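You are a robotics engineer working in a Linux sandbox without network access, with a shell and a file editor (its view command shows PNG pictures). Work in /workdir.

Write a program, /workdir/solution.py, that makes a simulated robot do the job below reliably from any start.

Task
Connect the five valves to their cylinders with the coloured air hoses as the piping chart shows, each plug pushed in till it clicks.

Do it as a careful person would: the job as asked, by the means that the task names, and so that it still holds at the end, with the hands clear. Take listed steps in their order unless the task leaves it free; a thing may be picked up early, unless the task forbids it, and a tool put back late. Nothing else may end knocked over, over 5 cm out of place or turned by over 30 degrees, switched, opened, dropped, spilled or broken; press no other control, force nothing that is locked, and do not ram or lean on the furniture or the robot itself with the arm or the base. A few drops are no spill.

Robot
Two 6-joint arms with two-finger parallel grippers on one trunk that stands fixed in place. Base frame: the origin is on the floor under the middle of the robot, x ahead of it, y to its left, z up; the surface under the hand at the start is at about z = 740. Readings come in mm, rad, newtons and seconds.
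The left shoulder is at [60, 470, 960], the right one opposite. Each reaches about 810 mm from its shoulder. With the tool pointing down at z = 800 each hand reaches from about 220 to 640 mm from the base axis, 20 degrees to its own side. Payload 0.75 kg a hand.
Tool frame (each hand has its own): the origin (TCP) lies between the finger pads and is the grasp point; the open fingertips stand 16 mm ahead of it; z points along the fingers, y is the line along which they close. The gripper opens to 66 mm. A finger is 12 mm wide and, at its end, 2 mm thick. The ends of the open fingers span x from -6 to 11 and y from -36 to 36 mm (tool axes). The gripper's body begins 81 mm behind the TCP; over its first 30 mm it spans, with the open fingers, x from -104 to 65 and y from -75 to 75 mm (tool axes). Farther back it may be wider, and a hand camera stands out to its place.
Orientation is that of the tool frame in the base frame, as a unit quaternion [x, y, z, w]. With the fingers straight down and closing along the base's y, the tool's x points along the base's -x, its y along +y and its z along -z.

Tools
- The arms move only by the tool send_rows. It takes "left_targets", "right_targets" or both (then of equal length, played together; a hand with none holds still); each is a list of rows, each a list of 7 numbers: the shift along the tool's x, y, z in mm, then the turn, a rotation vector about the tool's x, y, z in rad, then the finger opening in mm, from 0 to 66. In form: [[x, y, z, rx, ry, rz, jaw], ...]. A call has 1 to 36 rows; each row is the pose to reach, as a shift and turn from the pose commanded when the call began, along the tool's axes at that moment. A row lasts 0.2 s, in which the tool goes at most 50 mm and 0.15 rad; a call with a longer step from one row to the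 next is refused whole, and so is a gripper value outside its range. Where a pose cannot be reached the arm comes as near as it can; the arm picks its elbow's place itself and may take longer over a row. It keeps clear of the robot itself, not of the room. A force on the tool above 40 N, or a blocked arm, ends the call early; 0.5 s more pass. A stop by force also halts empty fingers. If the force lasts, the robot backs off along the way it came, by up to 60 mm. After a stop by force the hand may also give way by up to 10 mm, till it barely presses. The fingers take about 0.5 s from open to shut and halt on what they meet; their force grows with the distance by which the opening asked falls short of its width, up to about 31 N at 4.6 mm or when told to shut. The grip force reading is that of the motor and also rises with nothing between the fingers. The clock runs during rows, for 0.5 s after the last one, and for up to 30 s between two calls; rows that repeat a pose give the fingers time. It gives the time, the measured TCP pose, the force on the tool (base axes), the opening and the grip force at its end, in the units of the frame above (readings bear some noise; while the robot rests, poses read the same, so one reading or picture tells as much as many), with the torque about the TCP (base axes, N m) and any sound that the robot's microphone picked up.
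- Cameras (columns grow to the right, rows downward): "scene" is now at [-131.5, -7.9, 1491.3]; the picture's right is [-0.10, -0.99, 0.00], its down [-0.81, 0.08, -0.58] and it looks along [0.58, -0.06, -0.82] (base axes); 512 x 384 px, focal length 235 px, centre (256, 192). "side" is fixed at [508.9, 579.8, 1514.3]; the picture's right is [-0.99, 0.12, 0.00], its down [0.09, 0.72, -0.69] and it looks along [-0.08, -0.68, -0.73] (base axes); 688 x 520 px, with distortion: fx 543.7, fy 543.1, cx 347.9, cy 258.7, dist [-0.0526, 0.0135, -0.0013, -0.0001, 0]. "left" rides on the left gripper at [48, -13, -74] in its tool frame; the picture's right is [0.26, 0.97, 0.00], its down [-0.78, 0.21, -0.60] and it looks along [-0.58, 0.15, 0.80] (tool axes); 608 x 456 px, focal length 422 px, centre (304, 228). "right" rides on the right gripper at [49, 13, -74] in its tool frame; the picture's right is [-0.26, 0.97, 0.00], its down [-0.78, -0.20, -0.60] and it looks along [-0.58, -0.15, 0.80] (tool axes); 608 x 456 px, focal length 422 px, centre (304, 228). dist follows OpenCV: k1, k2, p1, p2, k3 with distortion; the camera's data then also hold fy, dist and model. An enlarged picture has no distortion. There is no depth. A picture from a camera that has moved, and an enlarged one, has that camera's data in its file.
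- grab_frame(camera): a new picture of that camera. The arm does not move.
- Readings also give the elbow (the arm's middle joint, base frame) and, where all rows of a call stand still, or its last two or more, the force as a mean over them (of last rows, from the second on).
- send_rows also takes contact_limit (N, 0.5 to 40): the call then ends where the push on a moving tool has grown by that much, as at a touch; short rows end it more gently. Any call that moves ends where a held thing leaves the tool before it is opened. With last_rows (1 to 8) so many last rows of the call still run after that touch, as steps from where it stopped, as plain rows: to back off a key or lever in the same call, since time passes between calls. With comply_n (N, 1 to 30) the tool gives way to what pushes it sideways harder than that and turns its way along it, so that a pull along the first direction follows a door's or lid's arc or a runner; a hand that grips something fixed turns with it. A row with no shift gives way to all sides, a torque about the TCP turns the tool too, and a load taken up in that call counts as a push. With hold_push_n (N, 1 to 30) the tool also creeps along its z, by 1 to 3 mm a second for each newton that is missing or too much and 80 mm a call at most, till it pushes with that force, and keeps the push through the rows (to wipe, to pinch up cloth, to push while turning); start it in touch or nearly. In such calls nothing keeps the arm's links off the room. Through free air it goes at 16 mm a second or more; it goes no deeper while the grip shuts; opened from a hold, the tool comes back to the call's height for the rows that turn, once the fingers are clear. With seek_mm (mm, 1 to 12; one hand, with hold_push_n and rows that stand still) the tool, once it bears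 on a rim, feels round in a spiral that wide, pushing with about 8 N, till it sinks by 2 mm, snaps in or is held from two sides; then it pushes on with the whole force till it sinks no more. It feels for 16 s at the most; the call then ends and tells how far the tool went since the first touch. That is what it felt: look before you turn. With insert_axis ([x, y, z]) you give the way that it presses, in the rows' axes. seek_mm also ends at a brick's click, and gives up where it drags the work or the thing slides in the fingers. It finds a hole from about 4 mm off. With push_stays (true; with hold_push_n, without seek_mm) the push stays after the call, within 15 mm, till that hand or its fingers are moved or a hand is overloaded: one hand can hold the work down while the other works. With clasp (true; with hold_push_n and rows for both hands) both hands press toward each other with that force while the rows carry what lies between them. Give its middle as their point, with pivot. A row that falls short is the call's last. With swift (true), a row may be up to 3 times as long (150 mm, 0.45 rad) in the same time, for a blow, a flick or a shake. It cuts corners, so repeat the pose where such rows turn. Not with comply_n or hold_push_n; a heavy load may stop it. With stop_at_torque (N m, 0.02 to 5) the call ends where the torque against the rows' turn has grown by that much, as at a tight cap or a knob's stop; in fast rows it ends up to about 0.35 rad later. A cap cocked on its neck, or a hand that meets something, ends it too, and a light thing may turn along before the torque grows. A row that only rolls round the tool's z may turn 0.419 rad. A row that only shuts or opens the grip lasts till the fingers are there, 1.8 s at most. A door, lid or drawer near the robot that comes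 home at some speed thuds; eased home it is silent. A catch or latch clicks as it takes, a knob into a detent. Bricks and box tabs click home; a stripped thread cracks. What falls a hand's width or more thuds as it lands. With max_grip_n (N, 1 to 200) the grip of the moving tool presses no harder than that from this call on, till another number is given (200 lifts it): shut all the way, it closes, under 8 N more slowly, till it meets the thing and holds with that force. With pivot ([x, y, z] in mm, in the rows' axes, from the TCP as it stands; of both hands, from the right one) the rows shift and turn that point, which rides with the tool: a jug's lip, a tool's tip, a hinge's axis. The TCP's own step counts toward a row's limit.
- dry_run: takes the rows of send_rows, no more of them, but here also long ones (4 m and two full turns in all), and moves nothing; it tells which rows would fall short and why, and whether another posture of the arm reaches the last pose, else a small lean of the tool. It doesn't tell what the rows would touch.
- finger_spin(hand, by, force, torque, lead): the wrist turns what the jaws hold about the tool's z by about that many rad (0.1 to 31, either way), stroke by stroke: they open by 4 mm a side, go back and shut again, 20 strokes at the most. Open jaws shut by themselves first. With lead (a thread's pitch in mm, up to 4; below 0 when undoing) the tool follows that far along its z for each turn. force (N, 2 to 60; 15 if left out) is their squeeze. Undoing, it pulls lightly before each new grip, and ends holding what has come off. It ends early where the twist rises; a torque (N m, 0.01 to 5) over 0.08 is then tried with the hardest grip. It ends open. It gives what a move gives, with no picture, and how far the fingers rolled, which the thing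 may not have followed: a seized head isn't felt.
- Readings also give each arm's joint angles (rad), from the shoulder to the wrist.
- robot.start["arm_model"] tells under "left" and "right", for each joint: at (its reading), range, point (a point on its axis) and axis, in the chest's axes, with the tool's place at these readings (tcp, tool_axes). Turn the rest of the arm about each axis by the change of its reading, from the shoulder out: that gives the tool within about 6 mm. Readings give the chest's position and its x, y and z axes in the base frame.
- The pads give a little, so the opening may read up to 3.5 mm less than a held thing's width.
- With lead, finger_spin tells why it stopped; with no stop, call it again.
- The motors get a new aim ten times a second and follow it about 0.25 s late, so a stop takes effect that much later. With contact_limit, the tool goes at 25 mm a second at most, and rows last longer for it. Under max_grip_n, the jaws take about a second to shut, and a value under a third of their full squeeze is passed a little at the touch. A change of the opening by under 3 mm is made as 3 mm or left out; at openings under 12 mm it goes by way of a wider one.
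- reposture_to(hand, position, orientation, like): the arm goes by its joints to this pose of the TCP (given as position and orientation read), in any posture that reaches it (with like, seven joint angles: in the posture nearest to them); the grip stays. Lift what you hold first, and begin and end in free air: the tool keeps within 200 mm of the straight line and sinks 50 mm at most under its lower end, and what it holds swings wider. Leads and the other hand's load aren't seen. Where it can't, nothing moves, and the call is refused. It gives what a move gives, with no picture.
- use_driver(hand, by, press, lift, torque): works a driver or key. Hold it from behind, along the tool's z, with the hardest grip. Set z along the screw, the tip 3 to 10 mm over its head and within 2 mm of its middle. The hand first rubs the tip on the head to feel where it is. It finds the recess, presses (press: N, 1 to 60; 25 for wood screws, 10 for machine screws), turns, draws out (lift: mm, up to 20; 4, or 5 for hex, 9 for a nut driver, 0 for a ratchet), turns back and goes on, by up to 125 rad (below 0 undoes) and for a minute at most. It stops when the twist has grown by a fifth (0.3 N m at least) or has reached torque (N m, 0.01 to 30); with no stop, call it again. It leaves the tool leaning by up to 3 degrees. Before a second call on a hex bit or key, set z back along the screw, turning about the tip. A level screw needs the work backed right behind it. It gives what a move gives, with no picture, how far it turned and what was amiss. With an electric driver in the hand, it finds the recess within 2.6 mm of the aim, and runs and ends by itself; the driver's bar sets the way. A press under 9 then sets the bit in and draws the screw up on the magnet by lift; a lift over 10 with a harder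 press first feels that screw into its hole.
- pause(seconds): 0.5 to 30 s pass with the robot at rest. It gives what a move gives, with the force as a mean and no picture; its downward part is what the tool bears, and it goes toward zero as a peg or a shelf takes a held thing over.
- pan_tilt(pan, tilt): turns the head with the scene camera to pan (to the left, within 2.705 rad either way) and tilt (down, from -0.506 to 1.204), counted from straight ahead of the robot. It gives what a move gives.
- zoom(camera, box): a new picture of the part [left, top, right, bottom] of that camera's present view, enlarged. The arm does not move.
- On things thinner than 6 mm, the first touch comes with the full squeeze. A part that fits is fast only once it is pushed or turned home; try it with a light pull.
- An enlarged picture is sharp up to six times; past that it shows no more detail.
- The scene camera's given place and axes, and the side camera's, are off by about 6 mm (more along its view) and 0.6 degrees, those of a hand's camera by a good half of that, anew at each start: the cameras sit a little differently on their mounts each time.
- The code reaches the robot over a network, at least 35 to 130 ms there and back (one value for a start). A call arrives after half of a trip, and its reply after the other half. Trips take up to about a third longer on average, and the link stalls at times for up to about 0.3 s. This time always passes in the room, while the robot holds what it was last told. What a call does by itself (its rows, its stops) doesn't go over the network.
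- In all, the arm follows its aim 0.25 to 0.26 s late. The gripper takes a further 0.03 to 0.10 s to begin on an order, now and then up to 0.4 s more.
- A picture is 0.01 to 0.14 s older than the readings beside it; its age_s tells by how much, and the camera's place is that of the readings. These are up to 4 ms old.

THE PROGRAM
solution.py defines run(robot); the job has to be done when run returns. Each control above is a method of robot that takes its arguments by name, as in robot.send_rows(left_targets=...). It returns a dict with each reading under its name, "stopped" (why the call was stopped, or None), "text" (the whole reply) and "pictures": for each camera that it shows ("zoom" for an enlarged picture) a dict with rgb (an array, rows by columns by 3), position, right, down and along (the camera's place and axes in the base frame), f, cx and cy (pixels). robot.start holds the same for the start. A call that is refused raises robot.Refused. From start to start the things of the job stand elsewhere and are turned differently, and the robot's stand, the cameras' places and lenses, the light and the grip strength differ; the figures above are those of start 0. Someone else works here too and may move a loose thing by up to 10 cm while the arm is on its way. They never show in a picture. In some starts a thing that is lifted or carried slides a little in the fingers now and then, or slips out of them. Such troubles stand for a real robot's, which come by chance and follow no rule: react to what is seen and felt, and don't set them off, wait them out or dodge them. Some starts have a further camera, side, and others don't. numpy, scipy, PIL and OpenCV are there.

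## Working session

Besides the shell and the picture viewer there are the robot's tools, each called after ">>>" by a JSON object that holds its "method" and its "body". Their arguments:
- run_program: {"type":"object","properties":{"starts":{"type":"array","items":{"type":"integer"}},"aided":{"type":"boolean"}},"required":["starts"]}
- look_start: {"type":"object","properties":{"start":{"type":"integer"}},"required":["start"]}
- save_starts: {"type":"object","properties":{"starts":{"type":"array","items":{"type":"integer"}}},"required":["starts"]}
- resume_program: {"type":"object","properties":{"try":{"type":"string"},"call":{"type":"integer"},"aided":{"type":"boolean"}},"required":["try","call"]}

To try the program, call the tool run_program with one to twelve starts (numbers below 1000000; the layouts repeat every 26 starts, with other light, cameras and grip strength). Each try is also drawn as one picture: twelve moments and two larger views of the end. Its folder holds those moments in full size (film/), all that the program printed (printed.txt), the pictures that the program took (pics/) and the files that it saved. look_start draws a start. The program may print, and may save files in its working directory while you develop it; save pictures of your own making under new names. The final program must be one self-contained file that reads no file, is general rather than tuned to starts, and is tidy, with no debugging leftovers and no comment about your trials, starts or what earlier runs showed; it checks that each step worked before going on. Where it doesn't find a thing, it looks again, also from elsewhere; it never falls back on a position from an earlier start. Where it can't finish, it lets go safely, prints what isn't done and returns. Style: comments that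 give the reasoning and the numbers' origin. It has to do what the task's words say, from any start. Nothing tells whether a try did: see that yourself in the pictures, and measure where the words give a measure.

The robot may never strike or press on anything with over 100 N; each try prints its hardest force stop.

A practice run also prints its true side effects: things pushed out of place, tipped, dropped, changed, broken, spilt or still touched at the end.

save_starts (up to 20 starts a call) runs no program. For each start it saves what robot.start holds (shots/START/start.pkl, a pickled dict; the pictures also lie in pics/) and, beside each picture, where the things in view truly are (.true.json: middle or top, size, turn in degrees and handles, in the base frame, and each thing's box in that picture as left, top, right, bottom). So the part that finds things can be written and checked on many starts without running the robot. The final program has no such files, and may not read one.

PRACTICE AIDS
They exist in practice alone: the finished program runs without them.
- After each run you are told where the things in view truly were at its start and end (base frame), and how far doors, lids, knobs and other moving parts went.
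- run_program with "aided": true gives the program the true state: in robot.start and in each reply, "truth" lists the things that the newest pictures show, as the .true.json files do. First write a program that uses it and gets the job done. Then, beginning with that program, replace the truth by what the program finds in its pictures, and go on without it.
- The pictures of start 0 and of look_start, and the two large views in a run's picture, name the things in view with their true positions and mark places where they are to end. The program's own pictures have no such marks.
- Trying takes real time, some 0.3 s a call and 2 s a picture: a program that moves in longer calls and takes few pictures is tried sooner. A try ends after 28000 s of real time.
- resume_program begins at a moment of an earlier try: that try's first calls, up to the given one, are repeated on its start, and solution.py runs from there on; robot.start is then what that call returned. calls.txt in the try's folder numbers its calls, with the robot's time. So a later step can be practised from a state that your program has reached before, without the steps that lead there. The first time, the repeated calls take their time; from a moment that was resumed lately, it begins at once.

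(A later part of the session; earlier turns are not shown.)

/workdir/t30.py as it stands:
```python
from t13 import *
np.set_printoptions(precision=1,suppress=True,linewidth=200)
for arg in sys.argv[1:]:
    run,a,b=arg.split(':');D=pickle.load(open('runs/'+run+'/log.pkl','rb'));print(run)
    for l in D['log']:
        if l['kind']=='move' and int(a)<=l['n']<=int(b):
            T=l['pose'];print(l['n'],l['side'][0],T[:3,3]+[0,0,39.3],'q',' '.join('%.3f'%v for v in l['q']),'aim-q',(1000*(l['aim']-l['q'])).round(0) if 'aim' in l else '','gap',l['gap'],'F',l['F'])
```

```bash
cd /workdir && cat src/p5_hand.py src/p6_plan.py
```

```text
# ---------------------------------------------------------------- one arm with its camera

# The joints' springs (N m per rad, shoulder to wrist), from how far they yield to a known push.
STIFFNESS = np.array([69., 240, 240, 23, 100, 9])
# How far the true arm may lie from the motors' reading: joint zeros (degrees), sag of the two weak
# wrist joints (rad per N m), the rack's place as the head camera gave it, and the tool's seat.
DOUBT = np.r_[np.array([1, .5, .4, 3.5, 2, 2.5]) * DEG, .02, .015,
              8, 6, 3, np.array([.1, .1, .4]) * DEG, 1, 1, 1.5, np.full(3, .35 * DEG)]


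class Setback(Exception):
    """A step did not work out; the job goes on from a new look at the bench."""


class Link:
    """The robot's controls. A refusal becomes a Setback, and a click counts whichever call reports it."""

    def __init__(self, robot):
        self.robot, self.start, self.clicks = robot, robot.start, 0

    def __getattr__(self, control):
        def call(**arguments):
            try:
                reply = getattr(self.robot, control)(**arguments)
            except self.robot.Refused as refusal:
                raise Setback(str(refusal))
            self.clicks += any(sound in str(reply.get('heard')) for sound in ('snap', 'click'))
            return reply
        return call


def tool_turn(yaw, lean, roll=0.):
    """The tool pointing down, leant forward, rolled about that forward line and turned to a heading."""
    return spin(Z, yaw) @ spin(X, roll) @ spin(Y, -lean) @ np.diag([-1., 1, -1])


def twist(q):
    """How far the wrist turns the tool about its own axis. With a straight wrist the forearm's roll counts in full."""
    return q[5] + np.cos(q[4]) * q[3]


def unwinds(*angles):
    """Whether the tool would have to turn the long way round between one set of angles and the next."""
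    return abs(np.diff([twist(q) for q in angles])).max() > np.pi


class Hand:
    """Moves one arm in the rack's frame, allowing for its slack, its sag and its false readings."""

    def __init__(self, robot, side):
        self.robot, self.side = robot, side
        self.sign = 1 if side == 'left' else -1
        self.arm = Arm(robot.start, side)
        self.read(robot.start)
        self.aim, self.jaw = self.q.copy(), 66.
        self.rack = np.eye(4)
        self.mount = None  # tool to camera
        self.held, self.clarity = None, 0  # a held plug's pose in the tool's frame, and how well it showed
        self.errors, self.sightings = np.zeros(len(DOUBT)), []
        self.forget()

    def read(self, reply):
        self.reply = reply
        self.q = np.array(reply[self.side + '_joint angles'], float)[Arm.JOINTS]
        # The angles come rounded to a milliradian, which is 0.7 mm; the tool's place is read finer.
        at = self.arm.pose(self.q)[:3, 3]
        self.q[:3] += np.linalg.solve(self.arm.jacobian(self.q, at)[:3, :3], reply[self.side + '_position'] - at)
        self.gap, self.force = reply[self.side + '_finger_gap'], reply[self.side + '_wrist_force']

    # ---- where the tool truly is

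    def modelled(self, q, errors, load):
        true = q + errors[:6] + np.r_[0, 0, 0, errors[6:8], 0] * load
        return inverse(self.rack @ nudge(errors[8:14])) @ self.arm.pose(true) @ nudge(errors[14:])

    def pose(self, q=None):
        q = self.q if q is None else q
        return inverse(self.fix) @ self.modelled(q, self.errors, self.arm.load(q))

    def angles(self, T):
        """The readings at which the tool has a pose; None out of reach."""
        e = self.errors
        q = self.arm.angles(self.rack @ nudge(e[8:14]) @ self.fix @ T @ inverse(nudge(e[14:])))
        return None if q is None else q - e[:6] - np.r_[0, 0, 0, e[6:8], 0] * self.arm.load(q - e[:6])

    def room(self, T):
        return self.arm.room(self.angles(T))

    def forget(self):
        """Drops the correction that held near the last place sighted."""
        self.fix, self.fix_cov, self.sighted_at = np.eye(4), spread(2.5, .6), None

    # ---- looking

    def look(self):
        return grab(self.robot, self.side)

    def hide_fingers(self, view, sides=(-1, 1), grow=4):
        for side in sides:
            view.hide(apply(self.mount, finger_hull(self.gap, side)), grow)

    def to_camera(self):
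        return self.mount @ inverse(self.pose())

    def find_mount(self, views):
        """Places the camera on the gripper by the open fingers' outline; it is 2 to 4 mm off as given."""
        read = frame(Rotation.from_quat(self.reply[self.side + '_orientation']).as_matrix(),
                     self.reply[self.side + '_position'])
        given, edges = inverse(views[-1].pose) @ read, finger_edges(self.gap)
        matchers, fits = [Matcher(view, 44, 2) for view in views], []
        # At a wrong distance a rib of one finger passes for its outline, so each distance is tried.
        for farther in range(-8, 17, 2):
            scores = sum(matcher.scores(edges, shifted(given, farther * Z)) for matcher in matchers)
            shift = matchers[0].shifts.reshape(-1, 2)[scores.argmax()] * 95 / views[0].f  # the tips are 95 mm away
            fits.append(Fit(views, lambda eye: edges, lambda x: nudge(x) @ given, spread([3, 3, 4], .35),
                            [12, 8, 5, 3, 2], np.r_[shift, farther, 0, 0, 0]))
        fit = max(fits, key=lambda fit: fit.share)
        self.mount = fit.pose
        return fit.share > .75

    def sight_rack(self, view, y, wide=0):
        """Corrects the pose by the rack round the place y; `wide` (pixels) first searches that far."""
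        at, T, here = frame(p=y * Y), self.to_camera(), self.pose()
        if wide:
            matcher, edges = Matcher(view, wide, 2), rack_edges(inverse(T)[:3, 3])
            rolled = [frame(spin(Z, roll)) @ T for roll in np.arange(-8, 9, 1.6) * DEG * wide / 80]
            (_, (du, dv)), T = max(((matcher.best(edges, T), T) for T in rolled), key=lambda match: match[0][0])
            T = nudge([0, 0, 0, -dv / view.f, du / view.f, 0]) @ T
            prior, reaches = spread(12, 3), [14, 10, 7, 5, 3, 2, 2]
        elif self.sighted_at is None:
            prior, reaches = self.fix_cov, [12, 8, 5, 3, 2, 2]
        else:
            # The readings hold to about a fiftieth of the way gone since.
            gone = np.linalg.norm(here[:3, 3] - self.sighted_at)
            prior, reaches = self.fix_cov + spread(.3 + gone / 50, .08 + gone / 300), [6, 4, 2, 2]
        fit = Fit([view], rack_edges, lambda x: T @ at @ nudge(x) @ inverse(at), prior, reaches)
        if fit.share < .6 or fit.count < 25:
            return None
        self.fix = self.modelled(self.q, self.errors, self.arm.load(self.q)) @ inverse(self.mount) @ fit.pose
        self.fix_cov, self.sighted_at = fit.cov, self.pose()[:3, 3]
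        # The arm's model is good to about 0.7 mm and 0.15 degrees at best.
        weight = np.linalg.inv(np.linalg.cholesky(
            np.linalg.inv(fit.info + np.linalg.inv(spread(30, 10))) + spread(.7, .15)))
        return self.q.copy(), self.arm.load(self.q), inverse(at) @ inverse(fit.pose) @ self.mount, at, weight

    def learn(self, sighting):
        """Fits the arm's errors to all the sightings of the rack so far."""
        self.sightings.append(sighting)

        def misses(u):
            return np.concatenate([u] + [weight @ numbers(seen @ inverse(self.modelled(q, u * DOUBT, load)) @ at)
                                         for q, load, seen, at, weight in self.sightings])

        self.errors = DOUBT * least_squares(misses, self.errors / DOUBT, loss='soft_l1', f_scale=2, max_nfev=8).x
        self.forget()

    # ---- moving

    def slack(self, q):
        """The aim's lead over each joint as it moves down and up: sag under load, and friction.

        The friction is taken at four fifths of its size, so that a reversal errs on the short side.
        """
        load = self.arm.load(q)
        sag = -np.array([0, 2.15, 1.8, 10, 5.8, 0]) * load
        friction = np.array([2, 4.8, 2.7, 3.3, 4.3, 3.5]) + np.array([0, 1, 1.5, 6, 0, 0]) * abs(load)
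        return (sag - .8 * friction) / 1000, (sag + .8 * friction) / 1000

    def rest(self):
        """The aim that holds the arm where it is."""
        return self.q + np.mean(self.slack(self.q), 0)

    def send(self, aims):
        """Sends the motors through joint aims; raises Setback if the robot stops short."""
        aims = list(aims) + [aims[-1]]
        for first in range(0, len(aims), 36):
            origin = inverse(self.arm.pose(self.aim))
            rows = [[*map(float, numbers(origin @ self.arm.pose(aim))), float(self.jaw)] for aim in aims[first:first + 36]]
            self.read(self.robot.send_rows(**{self.side + '_targets': rows}))
            self.aim = aims[first:first + 36][-1]
            if self.reply['stopped']:
                self.aim = self.rest()
                raise Setback(self.reply['stopped'])

    def follow(self, route, pace=1.):
        """Moves freely through joint angles, leading each joint by its slack in the way that it turns."""
        aims, q, lead = [], self.q, self.aim - self.q
        for goal in route:
            low, high = self.slack(goal)
            still = np.array([.3, .3, .3, 1.5, 1, 3]) / 1000  # turns that shift the tool by 0.2 mm or less
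            lead = np.where(goal - q > still, high, np.where(goal - q < -still, low, np.clip(lead, low, high)))
            last = aims[-1] if aims else self.aim
            step = numbers(inverse(self.arm.pose(last)) @ self.arm.pose(goal + lead))
            count = int(max(np.linalg.norm(step[:3]) / 40, np.linalg.norm(step[3:]) / .12,
                            abs(goal + lead - last).max() / .15) / pace) + 1
            aims += [last + (goal + lead - last) * (i + 1) / count for i in range(count)]
            q = goal
        self.send(aims)
        self.aim = self.q + np.clip(self.aim - self.q, *self.slack(self.q))

    def step_to(self, T, pace=.5):
        """A short move through free air."""
        q = self.angles(T)
        if self.arm.room(q) < -.02 or abs(q - self.q).max() > np.pi:
            raise Setback('out of reach')
        self.follow([q], pace)

    def glide(self, shift):
        """Shifts the aim without turning it.

        Small turns reach the motors in jumps of some 10 mrad, which throw the tool about by 2 mm;
        plain shifts that keep their direction are followed to 0.3 mm.
        """
        aim = self.arm.angles(shifted(self.arm.pose(self.aim), self.rack[:3, :3] @ shift))
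        if self.arm.room(aim) < -.1:
            raise Setback('out of reach')
        self.send([aim])
        # The stiff joints would lag this far only under some 40 N. So the robot has cut the move short unasked.
        if abs(self.aim - self.rest())[STIFFNESS > 80].max() > .05:
            self.aim = self.rest()
            raise Setback('the arm falls short')

    def dip(self, point, wary):
        """One step of sinking. Friction alone reads up to 6 N, and in touch the arm gives a millimetre for 4.5 N."""
        shift, load = point - self.pose()[:3, 3], self.force[2]
        if wary or load > 6.5:
            shift = np.r_[shift[:2] * (load < 12), max(shift[2], (load - 12) / 4.5)]
        self.glide(shift)

    def sink(self, point, heights):
        """Glides down to heights over a point; what it meets on the way, it bears on with about 12 N."""
        for height in heights:
            self.dip(point + height * Z, height < 2)
        for _ in range(6):  # where the shoulder has to reverse, its slack swallows up to 15 mm
            if self.force[2] < 9.5 and self.pose()[2, 3] - point[2] > height + 2.5:
                self.dip(point + height * Z, True)
        if self.force[2] > 6.5:  # fingertips that are pressed on the bench would jam as they close
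            self.glide(self.force[2] / 4.5 * Z)

    def press(self, T, lead, force, at):
        """Aims at a pose, plus the slack `lead`, plus what the joints' springs need for a force at a point."""
        q = self.angles(T)
        if q is None:
            raise Setback('out of reach')
        J = self.arm.jacobian(q, apply(self.arm.pose(q) @ inverse(T), at))
        yields = J[:3].T @ self.rack[:3, :3] / 1000 / STIFFNESS[:, None]  # rad per N along the rack's axes
        # The robot counts as blocked once its weak waist lags by 0.13 rad. A side force, which the bore
        # bears, keeps the waist under that.
        waist = yields[0] @ force
        force = force - (waist - np.clip(waist, -.11, .11)) / yields[0, 1] * Y
        aim = q + lead + yields @ force
        count = int(abs(aim - self.aim).max() / .04) + 2
        self.send([self.aim + (aim - self.aim) * (i + 1) / count for i in range(count)])

    def relax(self):
        """Takes off whatever force the aim holds."""
        self.send([self.aim + (self.rest() - self.aim) * share for share in (.34, .67, 1)])

    def set_jaw(self, opening):
        self.jaw = opening
        self.send([self.aim] * 2)

    def reposture(self, T):
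        """Lets the robot find its own way to a pose of the base frame."""
        self.read(self.robot.reposture_to(hand=self.side, position=[float(v) for v in T[:3, 3]],
                                          orientation=Rotation.from_matrix(T[:3, :3]).as_quat().tolist()))
        self.aim = self.arm.angles(T)


# ---------------------------------------------------------------- keeping clear, and choosing grips

# Leant this far, the housing on the gripper's back stays in front of the cylinders' heads,
# and the camera looks at the port from just above the plug.
LEAN = 40 * DEG
OVERHEAD = BENCH + 100  # the fingertips then clear the hoses, which arch up to 50 mm from their ports
OPENING = 27.  # leaves 5 mm beside the sleeve, and passes between seated plugs


def skin(xs, ys, zs, pitch=14):
    """Points over a box."""
    axes = [np.linspace(a, b, int(abs(b - a) / pitch) + 2) for a, b in (xs, ys, zs)]
    grid = np.stack(np.meshgrid(*axes, indexing='ij'), -1)
    inner = np.zeros(grid.shape[:3], bool)
    inner[1:-1, 1:-1, 1:-1] = True
    return grid[~inner]


# The gripper in the tool's axes: rail, motor and wrist, housing, camera; and one finger, y from its pad.
BODY = np.vstack([skin((-28, 28), (-75, 75), (-81, -108)), skin((-32, 32), (-38, 38), (-108, -270), 22),
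                  skin((-105, -28), (-22, 22), (-97, -138)), skin((38, 65), (-25, 25), (-72, -98))])
DIGIT = np.vstack([FINGER[:3] + (FINGER[[5, 4, 3]] - FINGER[:3]) * share for share in np.arange(0, 1.1, .25)]
                  + [skin((-24, 28), (0, 36), (-45, -81), 18)])


def gripper_points(gap):
    finger = DIGIT + gap / 2 * Y
    return np.vstack([finger, finger * (1, -1, 1), BODY])


def rack_clearance(points):
    outside = np.maximum(np.maximum(RACK_BOXES[:, 0] - points[:, None], points[:, None] - RACK_BOXES[:, 1]), 0)
    return np.sqrt((outside ** 2).sum(-1).min())


def clearance(hand, T, gap, survey):
    """The gripper's least distance from the rack, from foreign things and from the robot's own base plate."""
    points = apply(T, gripper_points(gap))
    base = apply(hand.rack, points)
    plate = np.maximum(base[:, 0] - 178, base[:, 2] - 843).min()  # the robot lets it come no nearer than this
    near = points[points[:, 0] > -40]
    return min(rack_clearance(near) if len(near) else 40, survey.clearance(points), plate)


def elbow_clearance(hand, q, survey):
    """The elbow's distance from the wall at the bench's right end; the arm is some 100 mm thick there."""
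    return apply(inverse(hand.rack), hand.arm.chain(q)[1][2])[1] - survey.right_end - 50


def lying(place, yaw):
    """The frame of a plug that lies flat on the bench."""
    return frame(spin(Z, yaw), (place[0], place[1], LYING))


def level(plug):
    """A plug's frame without its roll."""
    return frame(spin(Z, heading(plug)) @ spin(Y, -np.arcsin(np.clip(plug[2, 0], -1, 1))), plug[:3, 3])


class Grip:
    """A way to hold a plug by its sleeve: the tool's lean and roll, facing the tip or (backward) the hose."""

    def __init__(self, lean, roll, backward=False):
        self.lean, self.roll, self.backward = lean, roll, backward
        # The pads reach past the sleeve's axis until the lower fingertip is at the bench.
        down = np.array([np.sin(lean), 0, np.cos(lean)])
        past = (8 - 7 * abs(np.sin(roll))) / np.cos(roll)
        tip, along = np.array([4.1, 0, 14.5]), np.array([.1, 0, 1])  # the pad's middle line
        touch = tip + along * ((FINGER[:3] @ down).max() - past - tip @ down) / (along @ down)
        R = tool_turn(np.pi * backward, lean, roll)
        self.tool = frame(R, GRIP * X - R @ touch)  # in the plug's frame

    def poses(self, plug):
        """Where the tool looks from afar, where it looks from just above, and where it grips."""
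        T = level(plug) @ self.tool
        back = -spin(Z, heading(plug) + np.pi * self.backward)[:, 0] * (.3 + self.lean)
        return shifted(T, 62 * back + 55 * Z), shifted(T, 11 * back + 22 * Z), T

    def cost(self, hand, plug, survey, spare=0.):
        """How awkward this grip is here, or None if it cannot be had; `spare` asks for more room."""
        poses, facing = self.poses(plug), wrap(heading(plug) + np.pi * self.backward)
        q = hand.angles(poses[2])
        room = min(hand.arm.room(q), hand.room(poses[0]))
        # The twist follows the waist and the heading. Past its end the wrist would have to unwind and kink the hose.
        if room < .04 + spare / 100 or abs(facing) > 140 * DEG or abs(twist(q) - q[0] - hand.sign * facing) > np.pi:
            return None
        clear = min(clearance(hand, T, OPENING, survey) for T in poses[::-2])
        if clear < 5 + spare:
            return None
        return abs(self.roll) / DEG + 5 * self.backward + 200 * max(0, .15 - room) + 2 * max(0, 14 - clear)


PLUGGING_GRIPS = [Grip(LEAN, roll * DEG) for roll in (0, -12, 12, -24, 24)]
MOVING_GRIPS = [Grip(lean * DEG, roll * DEG, backward) for roll in (0, -18, 18, -36, 36)
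                for backward in (False, True) for lean in (20, 40, 0)]
# A bare hose is only 6 mm high, so both fingertips have to come down flat on the bench.
HOSE_GRIPS = [Grip(lean * DEG, 0, backward) for lean in (0, 15) for backward in (False, True)]


def best_grip(grips, hand, plug, survey, spare=0., tried=()):
    """(cost, grip), or None. Grips that were tried in vain give way to others."""
    best = None
    for grip in grips:
        cost = grip.cost(hand, plug, survey, spare)
        if cost is not None:
            best = min(best or (np.inf, None), (cost + 30 * tried.count(grip), grip), key=lambda choice: choice[0])
            if best[0] < 6:
                break
    return best


def unrolled(held):
    """A held plug's frame (in the tool's) rolled so that its y lies along the tool's."""
    z = unit(np.cross(held[:3, 0], Y))
    return frame(np.c_[held[:3, 0], np.cross(z, held[:3, 0]), z], held[:3, 3])


def centred(held):
    """A held plug's frame as the pads leave it: midway between them, and parallel to them."""
    axis = unit(held[:3, 0] * (1, 0, 1))
    return frame(np.c_[axis, Y, np.cross(axis, Y)], held[:3, 3] * (1, 0, 1))


def offering(held, tip, roll):
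    """The tool's pose that holds the plug along X with its tip at a point."""
    return frame(spin(X, roll), np.asarray(tip) - TIP * X) @ inverse(unrolled(held))


def port_roll(hand, held, port):
    """(cost, roll): the least roll about the port's axis at which the arm can push a held plug home."""
    best = None
    for roll in np.array([0, -6, 6, -12, 12, -18, 18, -24, 24, -32, 32]) * DEG:
        first, home = (offering(held, (x, PORT_Y[port], 0), roll) for x in (-55, 14))
        start, end = hand.angles(first), hand.angles(home)
        room, clear = min(map(hand.arm.room, (start, end))), rack_clearance(apply(home, BODY))
        if room > .04 and clear > 2 and abs(end - start).max() < np.pi and (hand.held is None or not unwinds(hand.q, start)):
            cost = abs(roll) / DEG + 300 * max(0, .16 - room) + 3 * max(0, 10 - clear)
            best = min(best or (cost, roll), (cost, roll))
    return best


def route(hand, waypoints):
    """Joint angles along straight lines through poses, bending the line where it is hard to follow."""
    angles, start, end = [], hand.pose(), hand.angles(waypoints[-1])
    if hand.arm.room(end) < -.02:
        return None
    for goal in waypoints:
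        way = numbers(inverse(start) @ goal)
        count = int(max(np.linalg.norm(way[:3]) / 75, np.linalg.norm(way[3:]) / .35)) + 1
        line = [hand.angles(between(start, goal, (i + 1) / count)) for i in range(count)]
        angles += [q for q in line[:-1] if hand.arm.room(q) > .08] + line[-1:]
        start = goal
    # A wrist joint that would pass its end and come back stays on this side of it.
    return [q for q in angles if (abs(q - hand.q) + abs(q - end) - abs(end - hand.q)).max() < np.pi]


def route_clearance(hand, angles, survey, gap, loaded):
    """The least clearance on the way, leaving out the first 15 mm, where the tool is known to be free.

    Away from its ends only a quarter of the height over the bench counts, since hoses arch up from it.
    """
    least, last, ends = 99., hand.q, np.array([hand.pose(q)[:3, 3] for q in (hand.q, angles[-1])])
    for q in angles:
        count = int(abs(q - last).max() / .07) + 1
        for i in range(count):
            now = last + (q - last) * (i + 1) / count
            T = hand.pose(now)
            if np.linalg.norm(T[:3, 3] - ends[0]) > 15:
                points = apply(T, np.vstack([gripper_points(gap)[::3], loaded]))
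                height, away = points[:, 2].min() - BENCH, distances(T[None, :2, 3], ends[:, :2])[0] > 50
                least = min(least, clearance(hand, T, gap, survey), height / 4 if away else height - 10,
                            rack_clearance(points[-len(loaded):]), elbow_clearance(hand, now, survey))
        last = q
    return least


def travel(hand, goal, survey, held=None, pace=1.):
    """Goes to a pose over the top of all hoses, and higher or farther from the rack if need be."""
    start = hand.pose()
    loaded = np.zeros((1, 3)) if held is None else apply(held, [[TIP, 0, 0], [0, 0, 0]])
    gap = max(hand.gap, hand.jaw)
    wanted = min(14., clearance(hand, goal, gap, survey) - 3, clearance(hand, start, gap, survey))
    best = None
    detours = ((0, 0), (0, -100), (50, -100), (50, -160), (130, -120), (130, -200), (220, -150))
    for rise, back in detours if held is None else detours[:4]:  # the higher ones would tear a plug from the fingers
        raised = [frame(T[:3, :3], (min(T[0, 3], back), T[1, 3], max(T[2, 3], OVERHEAD + rise))) for T in (start, goal)]
        stops = [T for T, end in zip(raised, (start, goal)) if abs(T - end).max() > 8 and hand.room(T) > 0]
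        angles = route(hand, stops + [goal])
        if angles is None or held is not None and unwinds(hand.q, *angles):
            break
        clear = route_clearance(hand, angles, survey, gap, loaded)
        if best is None or clear > best[0] + 1:
            best = clear, angles
        if clear >= wanted:
            break
    if best is None or best[0] < min(3., wanted):
        raise Setback('no clear way')
    hand.follow(best[1], pace)
    if np.linalg.norm(hand.pose()[:3, 3] - goal[:3, 3]) > 25:  # a free arm arrives within 10 mm
        raise Setback('something holds the hand back')


# ---------------------------------------------------------------- carrying a loose hose
# A stage is a place for the held plug: x, y, height over the bench, heading and dip in degrees.
# A hose is stiff. It leaves the plug straight, and its other end hangs some 120 mm behind and 390 mm lower.

HANG = 490.  # from this height the other end clears all that lies on the bench
# Where a hose can end that makes a quarter turn from its port: how awkward it is, x, and how far to the side.
FAR_PLACES = ((0, -150, 340), (8, -125, 345), (12, -150, 300), (20, -175, 335), (25, -130, 270))
PLAIN_HOLD = inverse(PLUGGING_GRIPS[0].tool)


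def carrying(held, stage):
    x, y, height, yaw, dip = stage
    return frame(spin(Z, yaw * DEG) @ spin(Y, dip * DEG), (x, y, BENCH + height)) @ inverse(unrolled(held))


def can_carry(hand, held, stage, survey):
    q = hand.angles(carrying(held, stage))
    return hand.arm.room(q) > .1 and elbow_clearance(hand, q, survey) > 14


def lowering(hand, held, port, far, survey):
    """The stages that set a hanging hose's other end down at `far` and lay it from there toward a port, or None.

    The plug points along the bench until the hose lies, for the bench is shallower than a hose is long.
    """
    s, y, stages = hand.sign, PORT_Y[port], []
    for stage in ((far[0] + 17, far[1] - s * 120, HANG, -s * 82, 0), (far[0] + 17, far[1] - s * 120, 415, -s * 82, 0),
                  (far[0] * .7, far[1] - s * 330, 268, -s * 67, 10),
                  (-80, y + s * max(s * (far[1] - y) - 370, -60), 156, -s * 32, 10)):
        # An arm at full stretch stays a little to its own side, and lower for that.
        nearby = (stage + k * np.array([0, s * 15, -8, 0, 0]) for k in range(1 if stage[2] > 400 else 5))
        stages.append(next((near for near in nearby if can_carry(hand, held, near, survey)), None))
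    return None if any(stage is None for stage in stages) else stages


def hoisting(hand, held, plug, top, survey):
    """The stages that draw a hose up along its own line, which shifts no other, and turn it in the air to `top`."""
    s, (x, y, _) = hand.sign, apply(plug, 200 * X)
    drawn = np.array([np.clip(x, -185, -100), s * min(s * y, 460), 150, heading(plug) / DEG, 0])
    above = np.r_[drawn[:2], HANG, drawn[3:]]
    up = next((stage for stage in np.linspace(above, top, 26) if can_carry(hand, held, stage, survey)), top)
    stages = [drawn, up] if can_carry(hand, held, drawn, survey) else [up]
    if s * up[3] > 0:  # the hose swings round behind the plug, so it turns near the rack
        halfway = up + (top - up) * up[3] / (up[3] - top[3])
        stages.append(np.r_[-90, halfway[1:]])
    return stages + [top]


def quarter_turn(handle, port, side, along):
    """Places through which a hand swings a hose from its port round to one side, holding it `along` mm out.

    It first draws the hose in and up, which brings an end that hangs over the bench's edge above the bench.
    """
    radius = min(125, (along - 50) / (np.pi / 2))
    last = np.array([-50 - radius, side * (along - 50 - radius * (np.pi / 2 - 1)), 0])
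    mouth = np.array([0, PORT_Y[port], LYING])
    turn = wrap(side * 102 * DEG - heading(handle))
    place = lambda point, share: frame(spin(Z, heading(handle) + share * turn), mouth + point)
    first, up = handle[:3, 3] - mouth, .65 * along * Z
    return [place(.65 * first + up, 0), place(.33 * (first + last) + up, .6), place(.7 * last + up, 1),
            place(.9 * last + .4 * up, 1), place(last, 1)]
```

```bash
cd /workdir && awk -F'[][ ]' '$2>=265 && $2<=357' runs/036_start169/dev.txt | cut -c1-200 | head -120; cat runs/036_start169/printed.txt | tail -30 | cut -c1-250; ls runs/036_start169/film runs/036_start169/*.png runs/036_start169/*.json 2>/dev/null
```

```text
[265 394s] TAKE right black VALVE D [-185.3 -498.   -31.3] yaw -88 pitch 0.0 lean 40 roll 0   crowd 0.00 cost 74
[267 402s]     search share 0.75 x [ 4.  -0.1 -3.4] [-22.3  -2.4  -0.9]
[267 402s]  spot [-185.1 -499.6  -33.3] yaw -89 pitch 2.4 moved [ 0.1 -1.6 -2. ]
[269 404s]     search share 0.81 x [0.3 0.1 0.7] [-22.8   0.3   0.4]
[269 404s]  spot [-185.  -499.9  -32.5] yaw -88 pitch 2.1 moved [ 0.2 -0.3  0.8]
[277 414s]  took gap 13.3 held [ 5.9  0.  11.2] lean 40.2 skew -0.0
[277 414s] PLUG black VALVE D 0.0 far [-150.  -382.   -31.3]
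[278 414s]     search share 0.74 x [-4.3 -0.1  1.8] [-22.    0.8  -0.7]
[278 414s]  felt held [ 7.9 -0.   7. ] lean 41.1 skew -0.7 share 0.74
[279 416s]   carried [-177.4 -460.8  109.8] err [-0.4 -0.8 -0.9] F [ 0.5 -0.7 -5.2]
[280 421s]   carried [-176.  -451.5  452.1] err [-0.9  0.6  1.4] F [-6.  -2.5 -6.7]
[281 427s]   carried [ -90.4 -356.   452.2] err [-0.4  1.7  1.5] F [-5.3 -1.  -4.2]
[282 433s]   carried [-133.  -262.8  452.7] err [-0.1 -0.8  2. ] F [-5.2  0.1 -5. ]
[284 438s]   carried [-132.4 -262.6  373.2] err [ 0.7 -0.6 -2.4] F [8.9 0.4 3.9]
[285 442s]   carried [-106.8  -50.7  230. ] err [-1.9  1.3  1.2] F [-6.7 -6.9 -2.4]
[286 447s]   carried [-79.7 -10.7 118.2] err [0.3 1.3 1.5] F [-6.  -6.9  0.4]
[287 451s]   carried [-86.  -40.2   2.8] err [-1.5  1.8  0.7] F [0.  0.6 2.4]
[288 451s]     search share 0.85 x [-0.6 -0.   0.1] [-21.6  -3.7  -0.3]
[288 451s]   align tip [-64.1   1.8   4.3] dir 0.4 3.8 held [8.6 0.  6.9] lean 37.4 skew -0.3 share 0.85 rack True fix [-0.1  0.3  0.2] [ 0.  -0.1  0.1]
[289 453s]      tip [-47.5   2.   -1. ] dir 0.5 -0.5 f  F [-4.8 -6.5  1.7] lag [ -3  -6 -19  -9   8   6]
[290 454s]      tip [-33.4  -1.6  -1.6] dir 0.4 -0.5 f  F [-5.3 -7.2  3.4] lag [  2  -9 -19  -4   7  -2]
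[291 455s]      tip [-25.4   3.1   0.7] dir 0.8 -0.4 f  F [-5.6 -7.6  2.7] lag [ -1  -8 -16  -5  11   2]
[292 456s]      tip [-17.5  -0.9  -0.5] dir 0.5 -0.5 f  F [-6.  -7.4  3.5] lag [  1 -10 -14  -6   5   3]
[293 456s]   align tip [-17.5  -1.4  -0.5] dir 0.5 -0.6 held [8.6 0.  6.9] lean 37.4 skew -0.4 share 0.76 rack True fix [-0.   0.7  0.3] [-0.  -0.1  0. ]
[294 457s]      tip [-12.7   1.2  -0.3] dir 0.8 -0.5 f  F [-6.2 -7.7  2.8] lag [  0 -10 -16  -5  10   1]
[295 458s]      tip [-7.2  1.1 -0.3] dir 0.8 -0.5 f  F [-6.  -6.3  2.3] lag [  0 -12 -12  -7  11   2]
[296 458s]   align tip [-7.2  1.2 -0.3] dir 0.8 -0.5 held [8.6 0.  6.8] lean 37.4 skew -0.4 share 0.80 rack True fix [-0.1  0.6  0.3] [ 0.1 -0.1 -0. ]
[297 459s]      tip [-5.1 -0.1 -0.2] dir 0.8 -0.5 f  F [-6.8 -8.1  1.8] lag [ -1 -10 -17  -5  10  -1]
[298 460s]      tip [-0.6  0.1  0.5] dir 0.8 -0.6 f  F [-5.6 -7.2  2.3] lag [  0 -10 -14  -9  10   3]
[299 461s]      tip [ 0.3  0.1 -0. ] dir 0.9 -0.5 f  F [-6.8 -8.2  2.8] lag [ -1 -10 -15  -7   9   4]
[299 461s]   touch [ 0.3  0.1 -0. ]
[300 462s]      tip [ 2.4 -0.   0.3] dir -0.1 0.2 f 2.0 F [-9.4 -8.6  2.3] lag [-12 -14  -8 -15   2   5]
[301 464s]      tip [2.7 0.1 0.2] dir -0.1 0.1 f 2.0 F [-10.3  -9.    2.8] lag [-15 -13 -11 -14  -1   3]
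[302 465s]      tip [4.3 0.2 0.1] dir 0.1 0.4 f 5.0 F [-6.4 -1.   1.6] lag [-31 -16 -15 -21   4  -2]
[303 466s]      tip [ 6.3  0.  -0. ] dir 0.2 0.5 f 5.0 F [-9.6 -4.6  1.6] lag [-32 -19 -11 -18  -1   1]
[304 467s]      tip [7.  0.3 0.2] dir 0.3 0.5 f 5.0 F [-12.9  -8.9   2.4] lag [-34 -16 -17 -14   0  -3]
[305 468s]      tip [7.9 0.3 0. ] dir 0.3 0.4 f 8.0 F [-12.9  -4.3   3.7] lag [-50 -18 -18 -32   0   1]
[306 470s]      tip [8.8 0.3 0.2] dir 0.6 0.8 f 11.0 F [-21.2 -10.3   3.1] lag [-71 -22 -19 -34  -7   0]
[307 471s]      tip [ 9.5  0.5 -0.1] dir 0.8 0.8 f 14.0 F [-26.4 -12.6   2.5] lag [-89 -24 -21 -46  -8   3]
[308 472s] heard: snap
[308 472s]      tip [13.4  0.4 -0.1] dir 1.3 1.5 f 17.0 F [-22.9  -5.   -1.3] lag [-104  -29  -23  -42   -1   -1]
[308 472s]   push True f 17.0 depth 13.4 lag0 -104
[309 474s]      tip [13.3  0.4  0.1] dir 1.1 1.3 f  F [-6.9 -8.6  3. ] lag [  1 -21  -6 -10  -1   2]
[312 478s] SEATED
[316 482s] TAKE right black LIFT [-166.6 -379.7  -31.3] yaw -74 pitch 0.0 lean 40 roll 0   crowd 0.00 cost -194
[318 488s]     search share 0.74 x [ 4.6  0.4 -3. ] [25.7 -2.4  0. ]
[318 488s]  spot [-165.3 -382.3  -33.3] yaw -74 pitch 2.4 moved [ 1.3 -2.6 -2. ]
[320 490s]     search share 0.82 x [-0.2  0.2  0.6] [-33.2   0.4  -0.6]
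[320 490s]  spot [-165.2 -382.   -32.7] yaw -74 pitch 1.9 moved [0.1 0.3 0.6]
[328 500s]  took gap 13.3 held [ 5.5  0.  11.8] lean 40.5 skew 0.0
[328 500s] PLUG black LIFT -6.0 far None
[329 500s]     search share 0.72 x [-5.8 -0.   2.1] [27.7  2.1 -0.5]
[329 500s]  felt held [8.4 0.  6.2] lean 42.5 skew -0.5 share 0.72
[330 506s]   carried [ -86.5 -296.1    1.4] err [-2.  -1.1 -0.6] F [-0.8 -1.3  3.9]
[331 506s]   align tip [-63.6  -1.3   1.2] dir 0.2 -0.1 held [8.3 0.  6.2] lean 42.3 skew -0.7 share 0.76 rack True fix [-0.3  0.1  0.6] [-0.1 -0.2 -0.1]
[332 507s]      tip [-46.8  -1.2  -1.4] dir 0.1 -0.2 f  F [-4.6 -3.1  3.1] lag [ -1  -5 -15   5  -2  -3]
[333 508s]      tip [-33.9   0.2   0.4] dir 0.1 -0.2 f  F [-5.1 -2.5  2.1] lag [-2 -3 -9 -3 -2  3]
[334 509s]      tip [-25.6   0.5  -0.6] dir 0.2 -0.2 f  F [-5.3 -2.9  2.4] lag [ -3  -4 -10   0  -3   0]
[335 510s]      tip [-17.8   0.4  -0.5] dir 0.1 -0.3 f  F [-5.  -1.5  3.7] lag [-3 -5 -8 -5 -2  4]
[336 510s]     search share 0.78 x [-0.  -0.1  0.2] [-35.7  -1.6  -0.4]
[336 510s]   align tip [-18.3   0.3   0.2] dir 0.6 1.3 held [ 8.4 -0.1  6.2] lean 40.7 skew -0.4 share 0.78 rack True fix [0.1 0.4 0.7] [-0.1 -0.2 -0.1]
[337 512s]      tip [-12.2  -0.3  -0.1] dir 0.6 1.4 f  F [-5.7 -2.6  2.9] lag [ -2  -4 -10  -2  -3   1]
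[338 513s]      tip [-8.1  0.5  0.6] dir 0.6 1.4 f  F [-5.3 -2.9  2.5] lag [ -3  -2 -11  -5  -3   5]
[339 513s]   align tip [-7.9  0.5  0.8] dir 0.5 1.5 held [ 8.4 -0.1  6.2] lean 40.7 skew -0.5 share 0.77 rack True fix [-0.1  0.4  0.4] [-0.1 -0.1 -0.1]
[340 514s]      tip [-3.9  1.1 -0.9] dir 0.6 1.4 f  F [-6.2 -1.9  3.7] lag [-4 -5 -8 -5 -2  5]
[341 515s]      tip [-1.7  0.4  0.4] dir 0.6 1.3 f  F [-4.5 -1.   2.7] lag [ -4  -3  -8 -12  -1  12]
[342 516s]      tip [ 0.4 -0.  -0.1] dir 0.6 1.4 f  F [-5.8 -1.8  3.1] lag [ -5  -2 -11  -8  -2   5]
[342 516s]   touch [ 0.4 -0.  -0.1]
[343 518s]      tip [ 2.3  0.  -0.3] dir 0.0 0.3 f 2.0 F [-8.1 -1.5  4.5] lag [ -9  -7 -11   2  -4  -6]
[344 519s]      tip [ 3.4  0.  -0. ] dir -0.1 0.2 f 2.0 F [-9.8 -2.4  5.4] lag [ -9  -4 -14  -3  -2  -3]
[345 520s]      tip [ 4.4 -0.   0. ] dir -0.0 0.2 f 5.0 F [-12.5  -1.    3.9] lag [-14  -5 -19  -7   3  -6]
[346 521s]      tip [7.5 0.1 0.1] dir 0.4 0.3 f 8.0 F [-9.2 -0.1  1.7] lag [-16 -10 -20  -2  11  -7]
[347 522s]      tip [ 8.6 -0.   0.1] dir 0.3 0.2 f 8.0 F [-18.5  -3.    4.8] lag [-19  -6 -27   3   9 -16]
[348 524s]      tip [ 9.4  0.2 -0.1] dir 0.5 0.2 f 11.0 F [-22.   -4.3   7. ] lag [-27  -9 -30 -14   9  -3]
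[349 525s] heard: snap
[349 525s]      tip [12.6  0.1  0. ] dir 0.4 0.3 f 14.0 F [-17.2  -1.7   0.8] lag [-31 -15 -27 -22  10   1]
[349 525s]   push True f 14.0 depth 12.6 lag0 -31
[350 526s]      tip [13.2  0.1  0. ] dir 0.1 0.3 f  F [-0.3  0.4  0.7] lag [  0 -17  -2 -10   2   3]
[353 530s] SEATED
[357 535s] TAKE right blue VALVE B [-260.  -197.   -31.3] yaw -90 pitch 0.0 lean 40 roll 0   crowd 0.00 cost 283
seated 10 steps 18 cpu 82 real 1407
runs/036_start169/film.png

runs/036_start169/film:
00_0s.png
01_37s.png
02_74s.png
03_133s.png
04_189s.png
05_267s.png
06_373s.png
07_519s.png
08_676s.png
09_833s.png
10_976s.png
11_1093s.png
```

View /workdir/runs/036_start169/film.png

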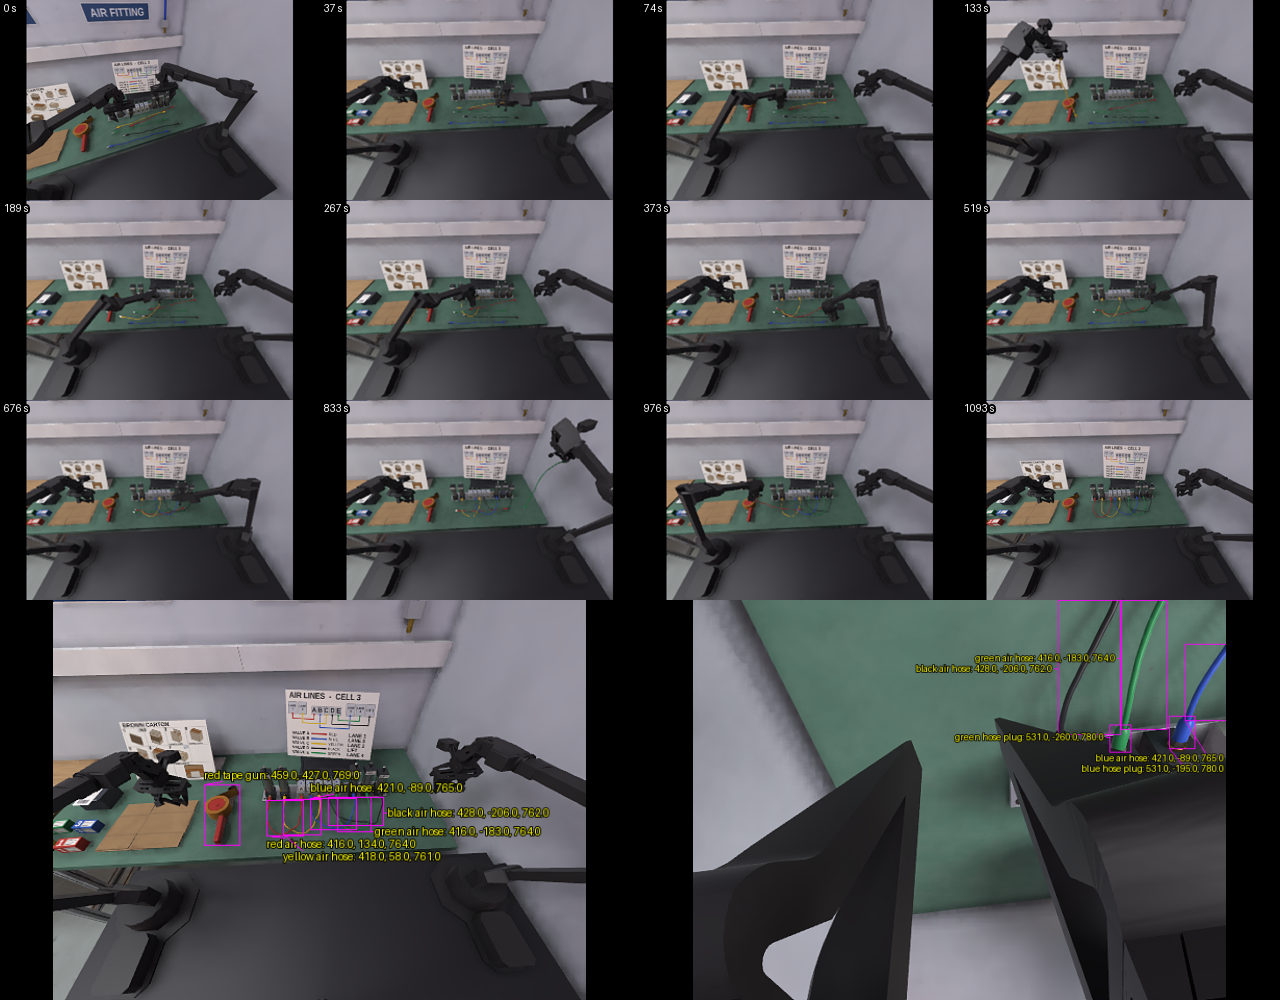

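```bash
cd /workdir && awk -F'[][ ]' '$2>=460 && $2<=560' runs/036_start169/dev.txt | grep -v "     tip" | cut -c1-260 | head -70; grep -n -i "stop" runs/036_start169/dev.txt | cut -c1-300
```

```text
[474 708s] PRINT Setback with the green hose: something is in the way of a finger
[484 721s] TAKE right green VALVE E [-147.6 -230.   -31.3] yaw -87 pitch 0.0 lean 20 roll 0   crowd 1.00 cost 403
[486 729s]     search share 0.62 x [-1.9  3.3 -1.2] [19.6 -1.1 -0.3]
[486 729s]  spot [-144.4 -228.   -32.5] yaw -87 pitch 1.1 moved [ 3.2  2.  -1.2]
[488 731s]     search share 0.57 x [ 0.  -0.1  0.6] [21.  -0.6  0.7]
[488 731s]  spot [-144.5 -228.   -31.9] yaw -87 pitch 1.7 moved [-0.1 -0.   0.6]
[501 746s]  took gap 13.3 held [ 4.5  0.  11.2] lean 20.3 skew 0.0
[501 746s] LAY [-167.  -270.   -31.3] yaw -87 pitch 0.0 
[502 748s]   carried [-164.1 -265.6    0.5] err [2.6 4.1 4.3] F [0.9 1.4 1.8]
[508 756s] STOPPED stopped in row 5 (right hand): the force on the tool passed its limit at 45 N (the readings are from after the stop); the commanded pose is now the measured one
[509 758s] STOPPED stopped in row 3 (right hand): the force on the tool passed its limit at 46 N (the readings are from after the stop); the commanded pose is now the measured one
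[510 759s] STOPPED stopped (right hand): the force on the tool passed its limit at 53 N (the readings are from after the stop); the commanded pose is now the measured one
[513 759s] TAKE right green LANE 4 [-169.6 -269.1  -31.3] yaw -87 pitch 0.0 lean 40 roll 0   crowd 0.00 cost 260
[514 765s] STOPPED stopped in row 11 (right hand): the force on the tool passed its limit at 40 N (the readings are from after the stop); the commanded pose is now the measured one
[514 765s] PRINT Setback with the green hose: stopped in row 11 (right hand): the force on the tool passed its limit at 40 N (the readings are from after the stop); the commanded pose is now the measured one
[521 774s] TAKE right green VALVE E [-169.5 -269.7  -31.3] yaw -90 pitch 0.0 lean 20 roll 0   crowd 0.75 cost 140
[523 781s]     search share 0.74 x [-1.8  1.2 -0.3] [21.8 -2.4  0.5]
[523 781s]  spot [-168.3 -268.   -31.6] yaw -90 pitch 2.4 moved [ 1.2  1.8 -0.3]
[525 783s]     search share 0.78 x [-0.1  0.1 -0.1] [22.   0.3  0.6]
[525 783s]  spot [-168.2 -267.9  -31.7] yaw -89 pitch 2.2 moved [ 0.1  0.1 -0.1]
[534 793s]  took gap 13.3 held [ 4.4  0.  10.5] lean 20.6 skew 0.0
[534 793s] LAY [-219.  -309.7  -31.3] yaw -90 pitch 0.0 
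[535 796s]   carried [-220.5 -311.2   -3. ] err [-1.5 -1.7  0.1] F [-0.1  0.5  3. ]
[544 807s] TAKE right green VALVE E [-221.  -316.2  -31.3] yaw -94 pitch 0.0 lean 40 roll 0   crowd 0.00 cost 72
[546 814s]     search share 0.86 x [-1.1  1.3  0.3] [22.  -1.  -1.1]
[546 814s]  spot [-219.6 -315.2  -31. ] yaw -95 pitch 1.0 moved [1.4 1.  0.3]
[548 816s]     search share 0.97 x [-0.9  0.4  0.2] [22.2  0.3  0.2]
[548 816s]  spot [-219.2 -314.3  -30.8] yaw -95 pitch 0.7 moved [0.4 0.9 0.2]
[556 825s]  took gap 13.3 held [4.8 0.  9.5] lean 41.0 skew 0.0
[556 825s] PLUG green VALVE E 0.0 far [-150.  -424.   -31.3]
[557 825s]     search share 0.65 x [ 0.1 -0.1  0.3] [-33.8   1.1   0.3]
[557 825s]  felt held [ 4.5 -0.1  9.2] lean 42.1 skew 0.3 share 0.65
[558 829s]   carried [-185.9 -462.   111.8] err [-0.9 -2.   1.1] F [ 6.9  3.5 -2.6]
[559 833s]   carried [-181.4 -449.6  451.7] err [-0.5 -2.1  1. ] F [-5.4 -3.  -6. ]
[560 839s]   carried [ -90.7 -374.9  452. ] err [-0.7  1.8  1.3] F [-5.2 -1.3 -6. ]
323:[508 756s] STOPPED stopped in row 5 (right hand): the force on the tool passed its limit at 45 N (the readings are from after the stop); the commanded pose is now the measured one
324:[509 758s] STOPPED stopped in row 3 (right hand): the force on the tool passed its limit at 46 N (the readings are from after the stop); the commanded pose is now the measured one
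325:[510 759s] STOPPED stopped (right hand): the force on the tool passed its limit at 53 N (the readings are from after the stop); the commanded pose is now the measured one
327:[514 765s] STOPPED stopped in row 11 (right hand): the force on the tool passed its limit at 40 N (the readings are from after the stop); the commanded pose is now the measured one
328:[514 765s] PRINT Setback with the green hose: stopped in row 11 (right hand): the force on the tool passed its limit at 40 N (the readings are from after the stop); the commanded pose is now the measured one
```

```bash
cd /workdir && python3 t30.py 036_start169:499:522 2>&1 | cut -c1-200; ls runs/036_start169/ | awk '$0>="d0455" && $0<="d0548"'; sed -n '500,520p' runs/036_start169/calls.txt | cut -c1-200
```

```text
036_start169
499 r [-144.2 -220.2   19.2] q 0.731 0.669 1.692 -0.358 1.058 2.440 aim-q [ 5. -8. -5.  3. -2.  1.] gap 18.5 F [-5.1, -5.1, 6.5]
500 r [-144.2 -219.9   19.2] q 0.732 0.668 1.693 -0.358 1.056 2.440 aim-q [ 5. -8. -5.  3. -0.  1.] gap 13.3 F [-2.5, -2.2, 2.7]
501 r [-145.2 -219.9   59.7] q 0.734 0.583 1.684 -0.342 1.157 2.405 aim-q [ -1. -42.  -7.   3.   1.  -5.] gap 13.3 F [0.7, 0.7, -6.6]
502 r [-164.8 -258.1   52. ] q 0.685 0.473 1.916 -0.365 0.972 2.407 aim-q [-8.  6.  2.  1.  5.  3.] gap 13.3 F [0.9, 1.4, 1.8]
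503 r [-166.4 -260.7   29.9] q 0.681 0.529 1.918 -0.374 0.930 2.419 aim-q [-4. -5.  1. -1.  3. 10.] gap 13.3 F [1.9, 2.6, 3.5]
504 r [-166.5 -261.5   23.7] q 0.679 0.543 1.922 -0.379 0.911 2.429 aim-q [-1. -7.  4. -2.  4.  1.] gap 13.3 F [1.8, 4.2, 2.1]
505 r [-166.6 -261.9   20.8] q 0.680 0.549 1.925 -0.384 0.901 2.435 aim-q [-1. -7.  6.  0.  3.  0.] gap 13.3 F [2.3, 4.0, 4.0]
506 r [-166.7 -260.6   20.8] q 0.681 0.549 1.923 -0.380 0.901 2.429 aim-q [-3. -7.  8. -4.  3.  6.] gap 27.4 F [-2.4, -0.6, -0.8]
507 r [-170.8 -263.7   64.5] q 0.683 0.429 1.941 -0.358 0.998 2.396 aim-q [ 16. -33.  10.   9.   7.   0.] gap 27.8 F [9.5, 5.4, -6.5]
515 r [ -64.2 -283.7   88.4] q 0.427 0.649 1.416 -0.159 1.340 2.372 aim-q [ -1. -19.  -8.   1.   1.   3.] gap 40.7 F [3.7, 3.4, 4.2]
516 r [ -64.2 -283.9   88.5] q 0.427 0.649 1.416 -0.159 1.340 2.368 aim-q [ -0. -18.  -8.   1.   1.   7.] gap 26.6 F [1.8, 2.7, 3.5]
517 r [ -74.1 -288.2  129. ] q 0.426 0.558 1.432 -0.154 1.422 2.325 aim-q [ 11. -35.  -7.   2.  11.  36.] gap 26.6 F [10.3, 4.3, -2.6]
518 r [-208.5 -399.2  260.8] q 0.137 -0.375 2.160 0.010 1.189 -0.054 aim-q [  5. -14.   1.  -1.  -5.  18.] gap 26.6 F [7.7, 0.6, 0.6]
522 r [-171.4 -222.6   74.4] q 0.753 0.480 1.800 -0.300 1.117 2.461 aim-q [ -0.   5. -13.  -4.   4.   4.] gap 40.0 F [0.0, -0.3, 2.9]
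d0455_spot.jpg
d0484_survey.jpg
d0486_spot.jpg
d0488_spot.jpg
d0513_survey.jpg
d0521_survey.jpg
d0523_spot.jpg
d0525_spot.jpg
d0544_survey.jpg
d0546_spot.jpg
500 744.5 s send_rows
501 745.9 s send_rows
502 748.3 s send_rows
503 749.5 s send_rows
504 750.6 s send_rows
505 751.5 s send_rows
506 753.3 s send_rows
507 754.7 s send_rows
508 756.3 s send_rows
509 757.8 s send_rows
510 759.1 s reposture_to
511 759.2 s zoom
512 759.3 s zoom
513 759.4 s zoom
514 764.9 s send_rows
515 766.3 s send_rows
516 767.5 s send_rows
517 768.9 s send_rows
518 773.8 s send_rows
519 773.9 s zoom
520 774.0 s zoom
```

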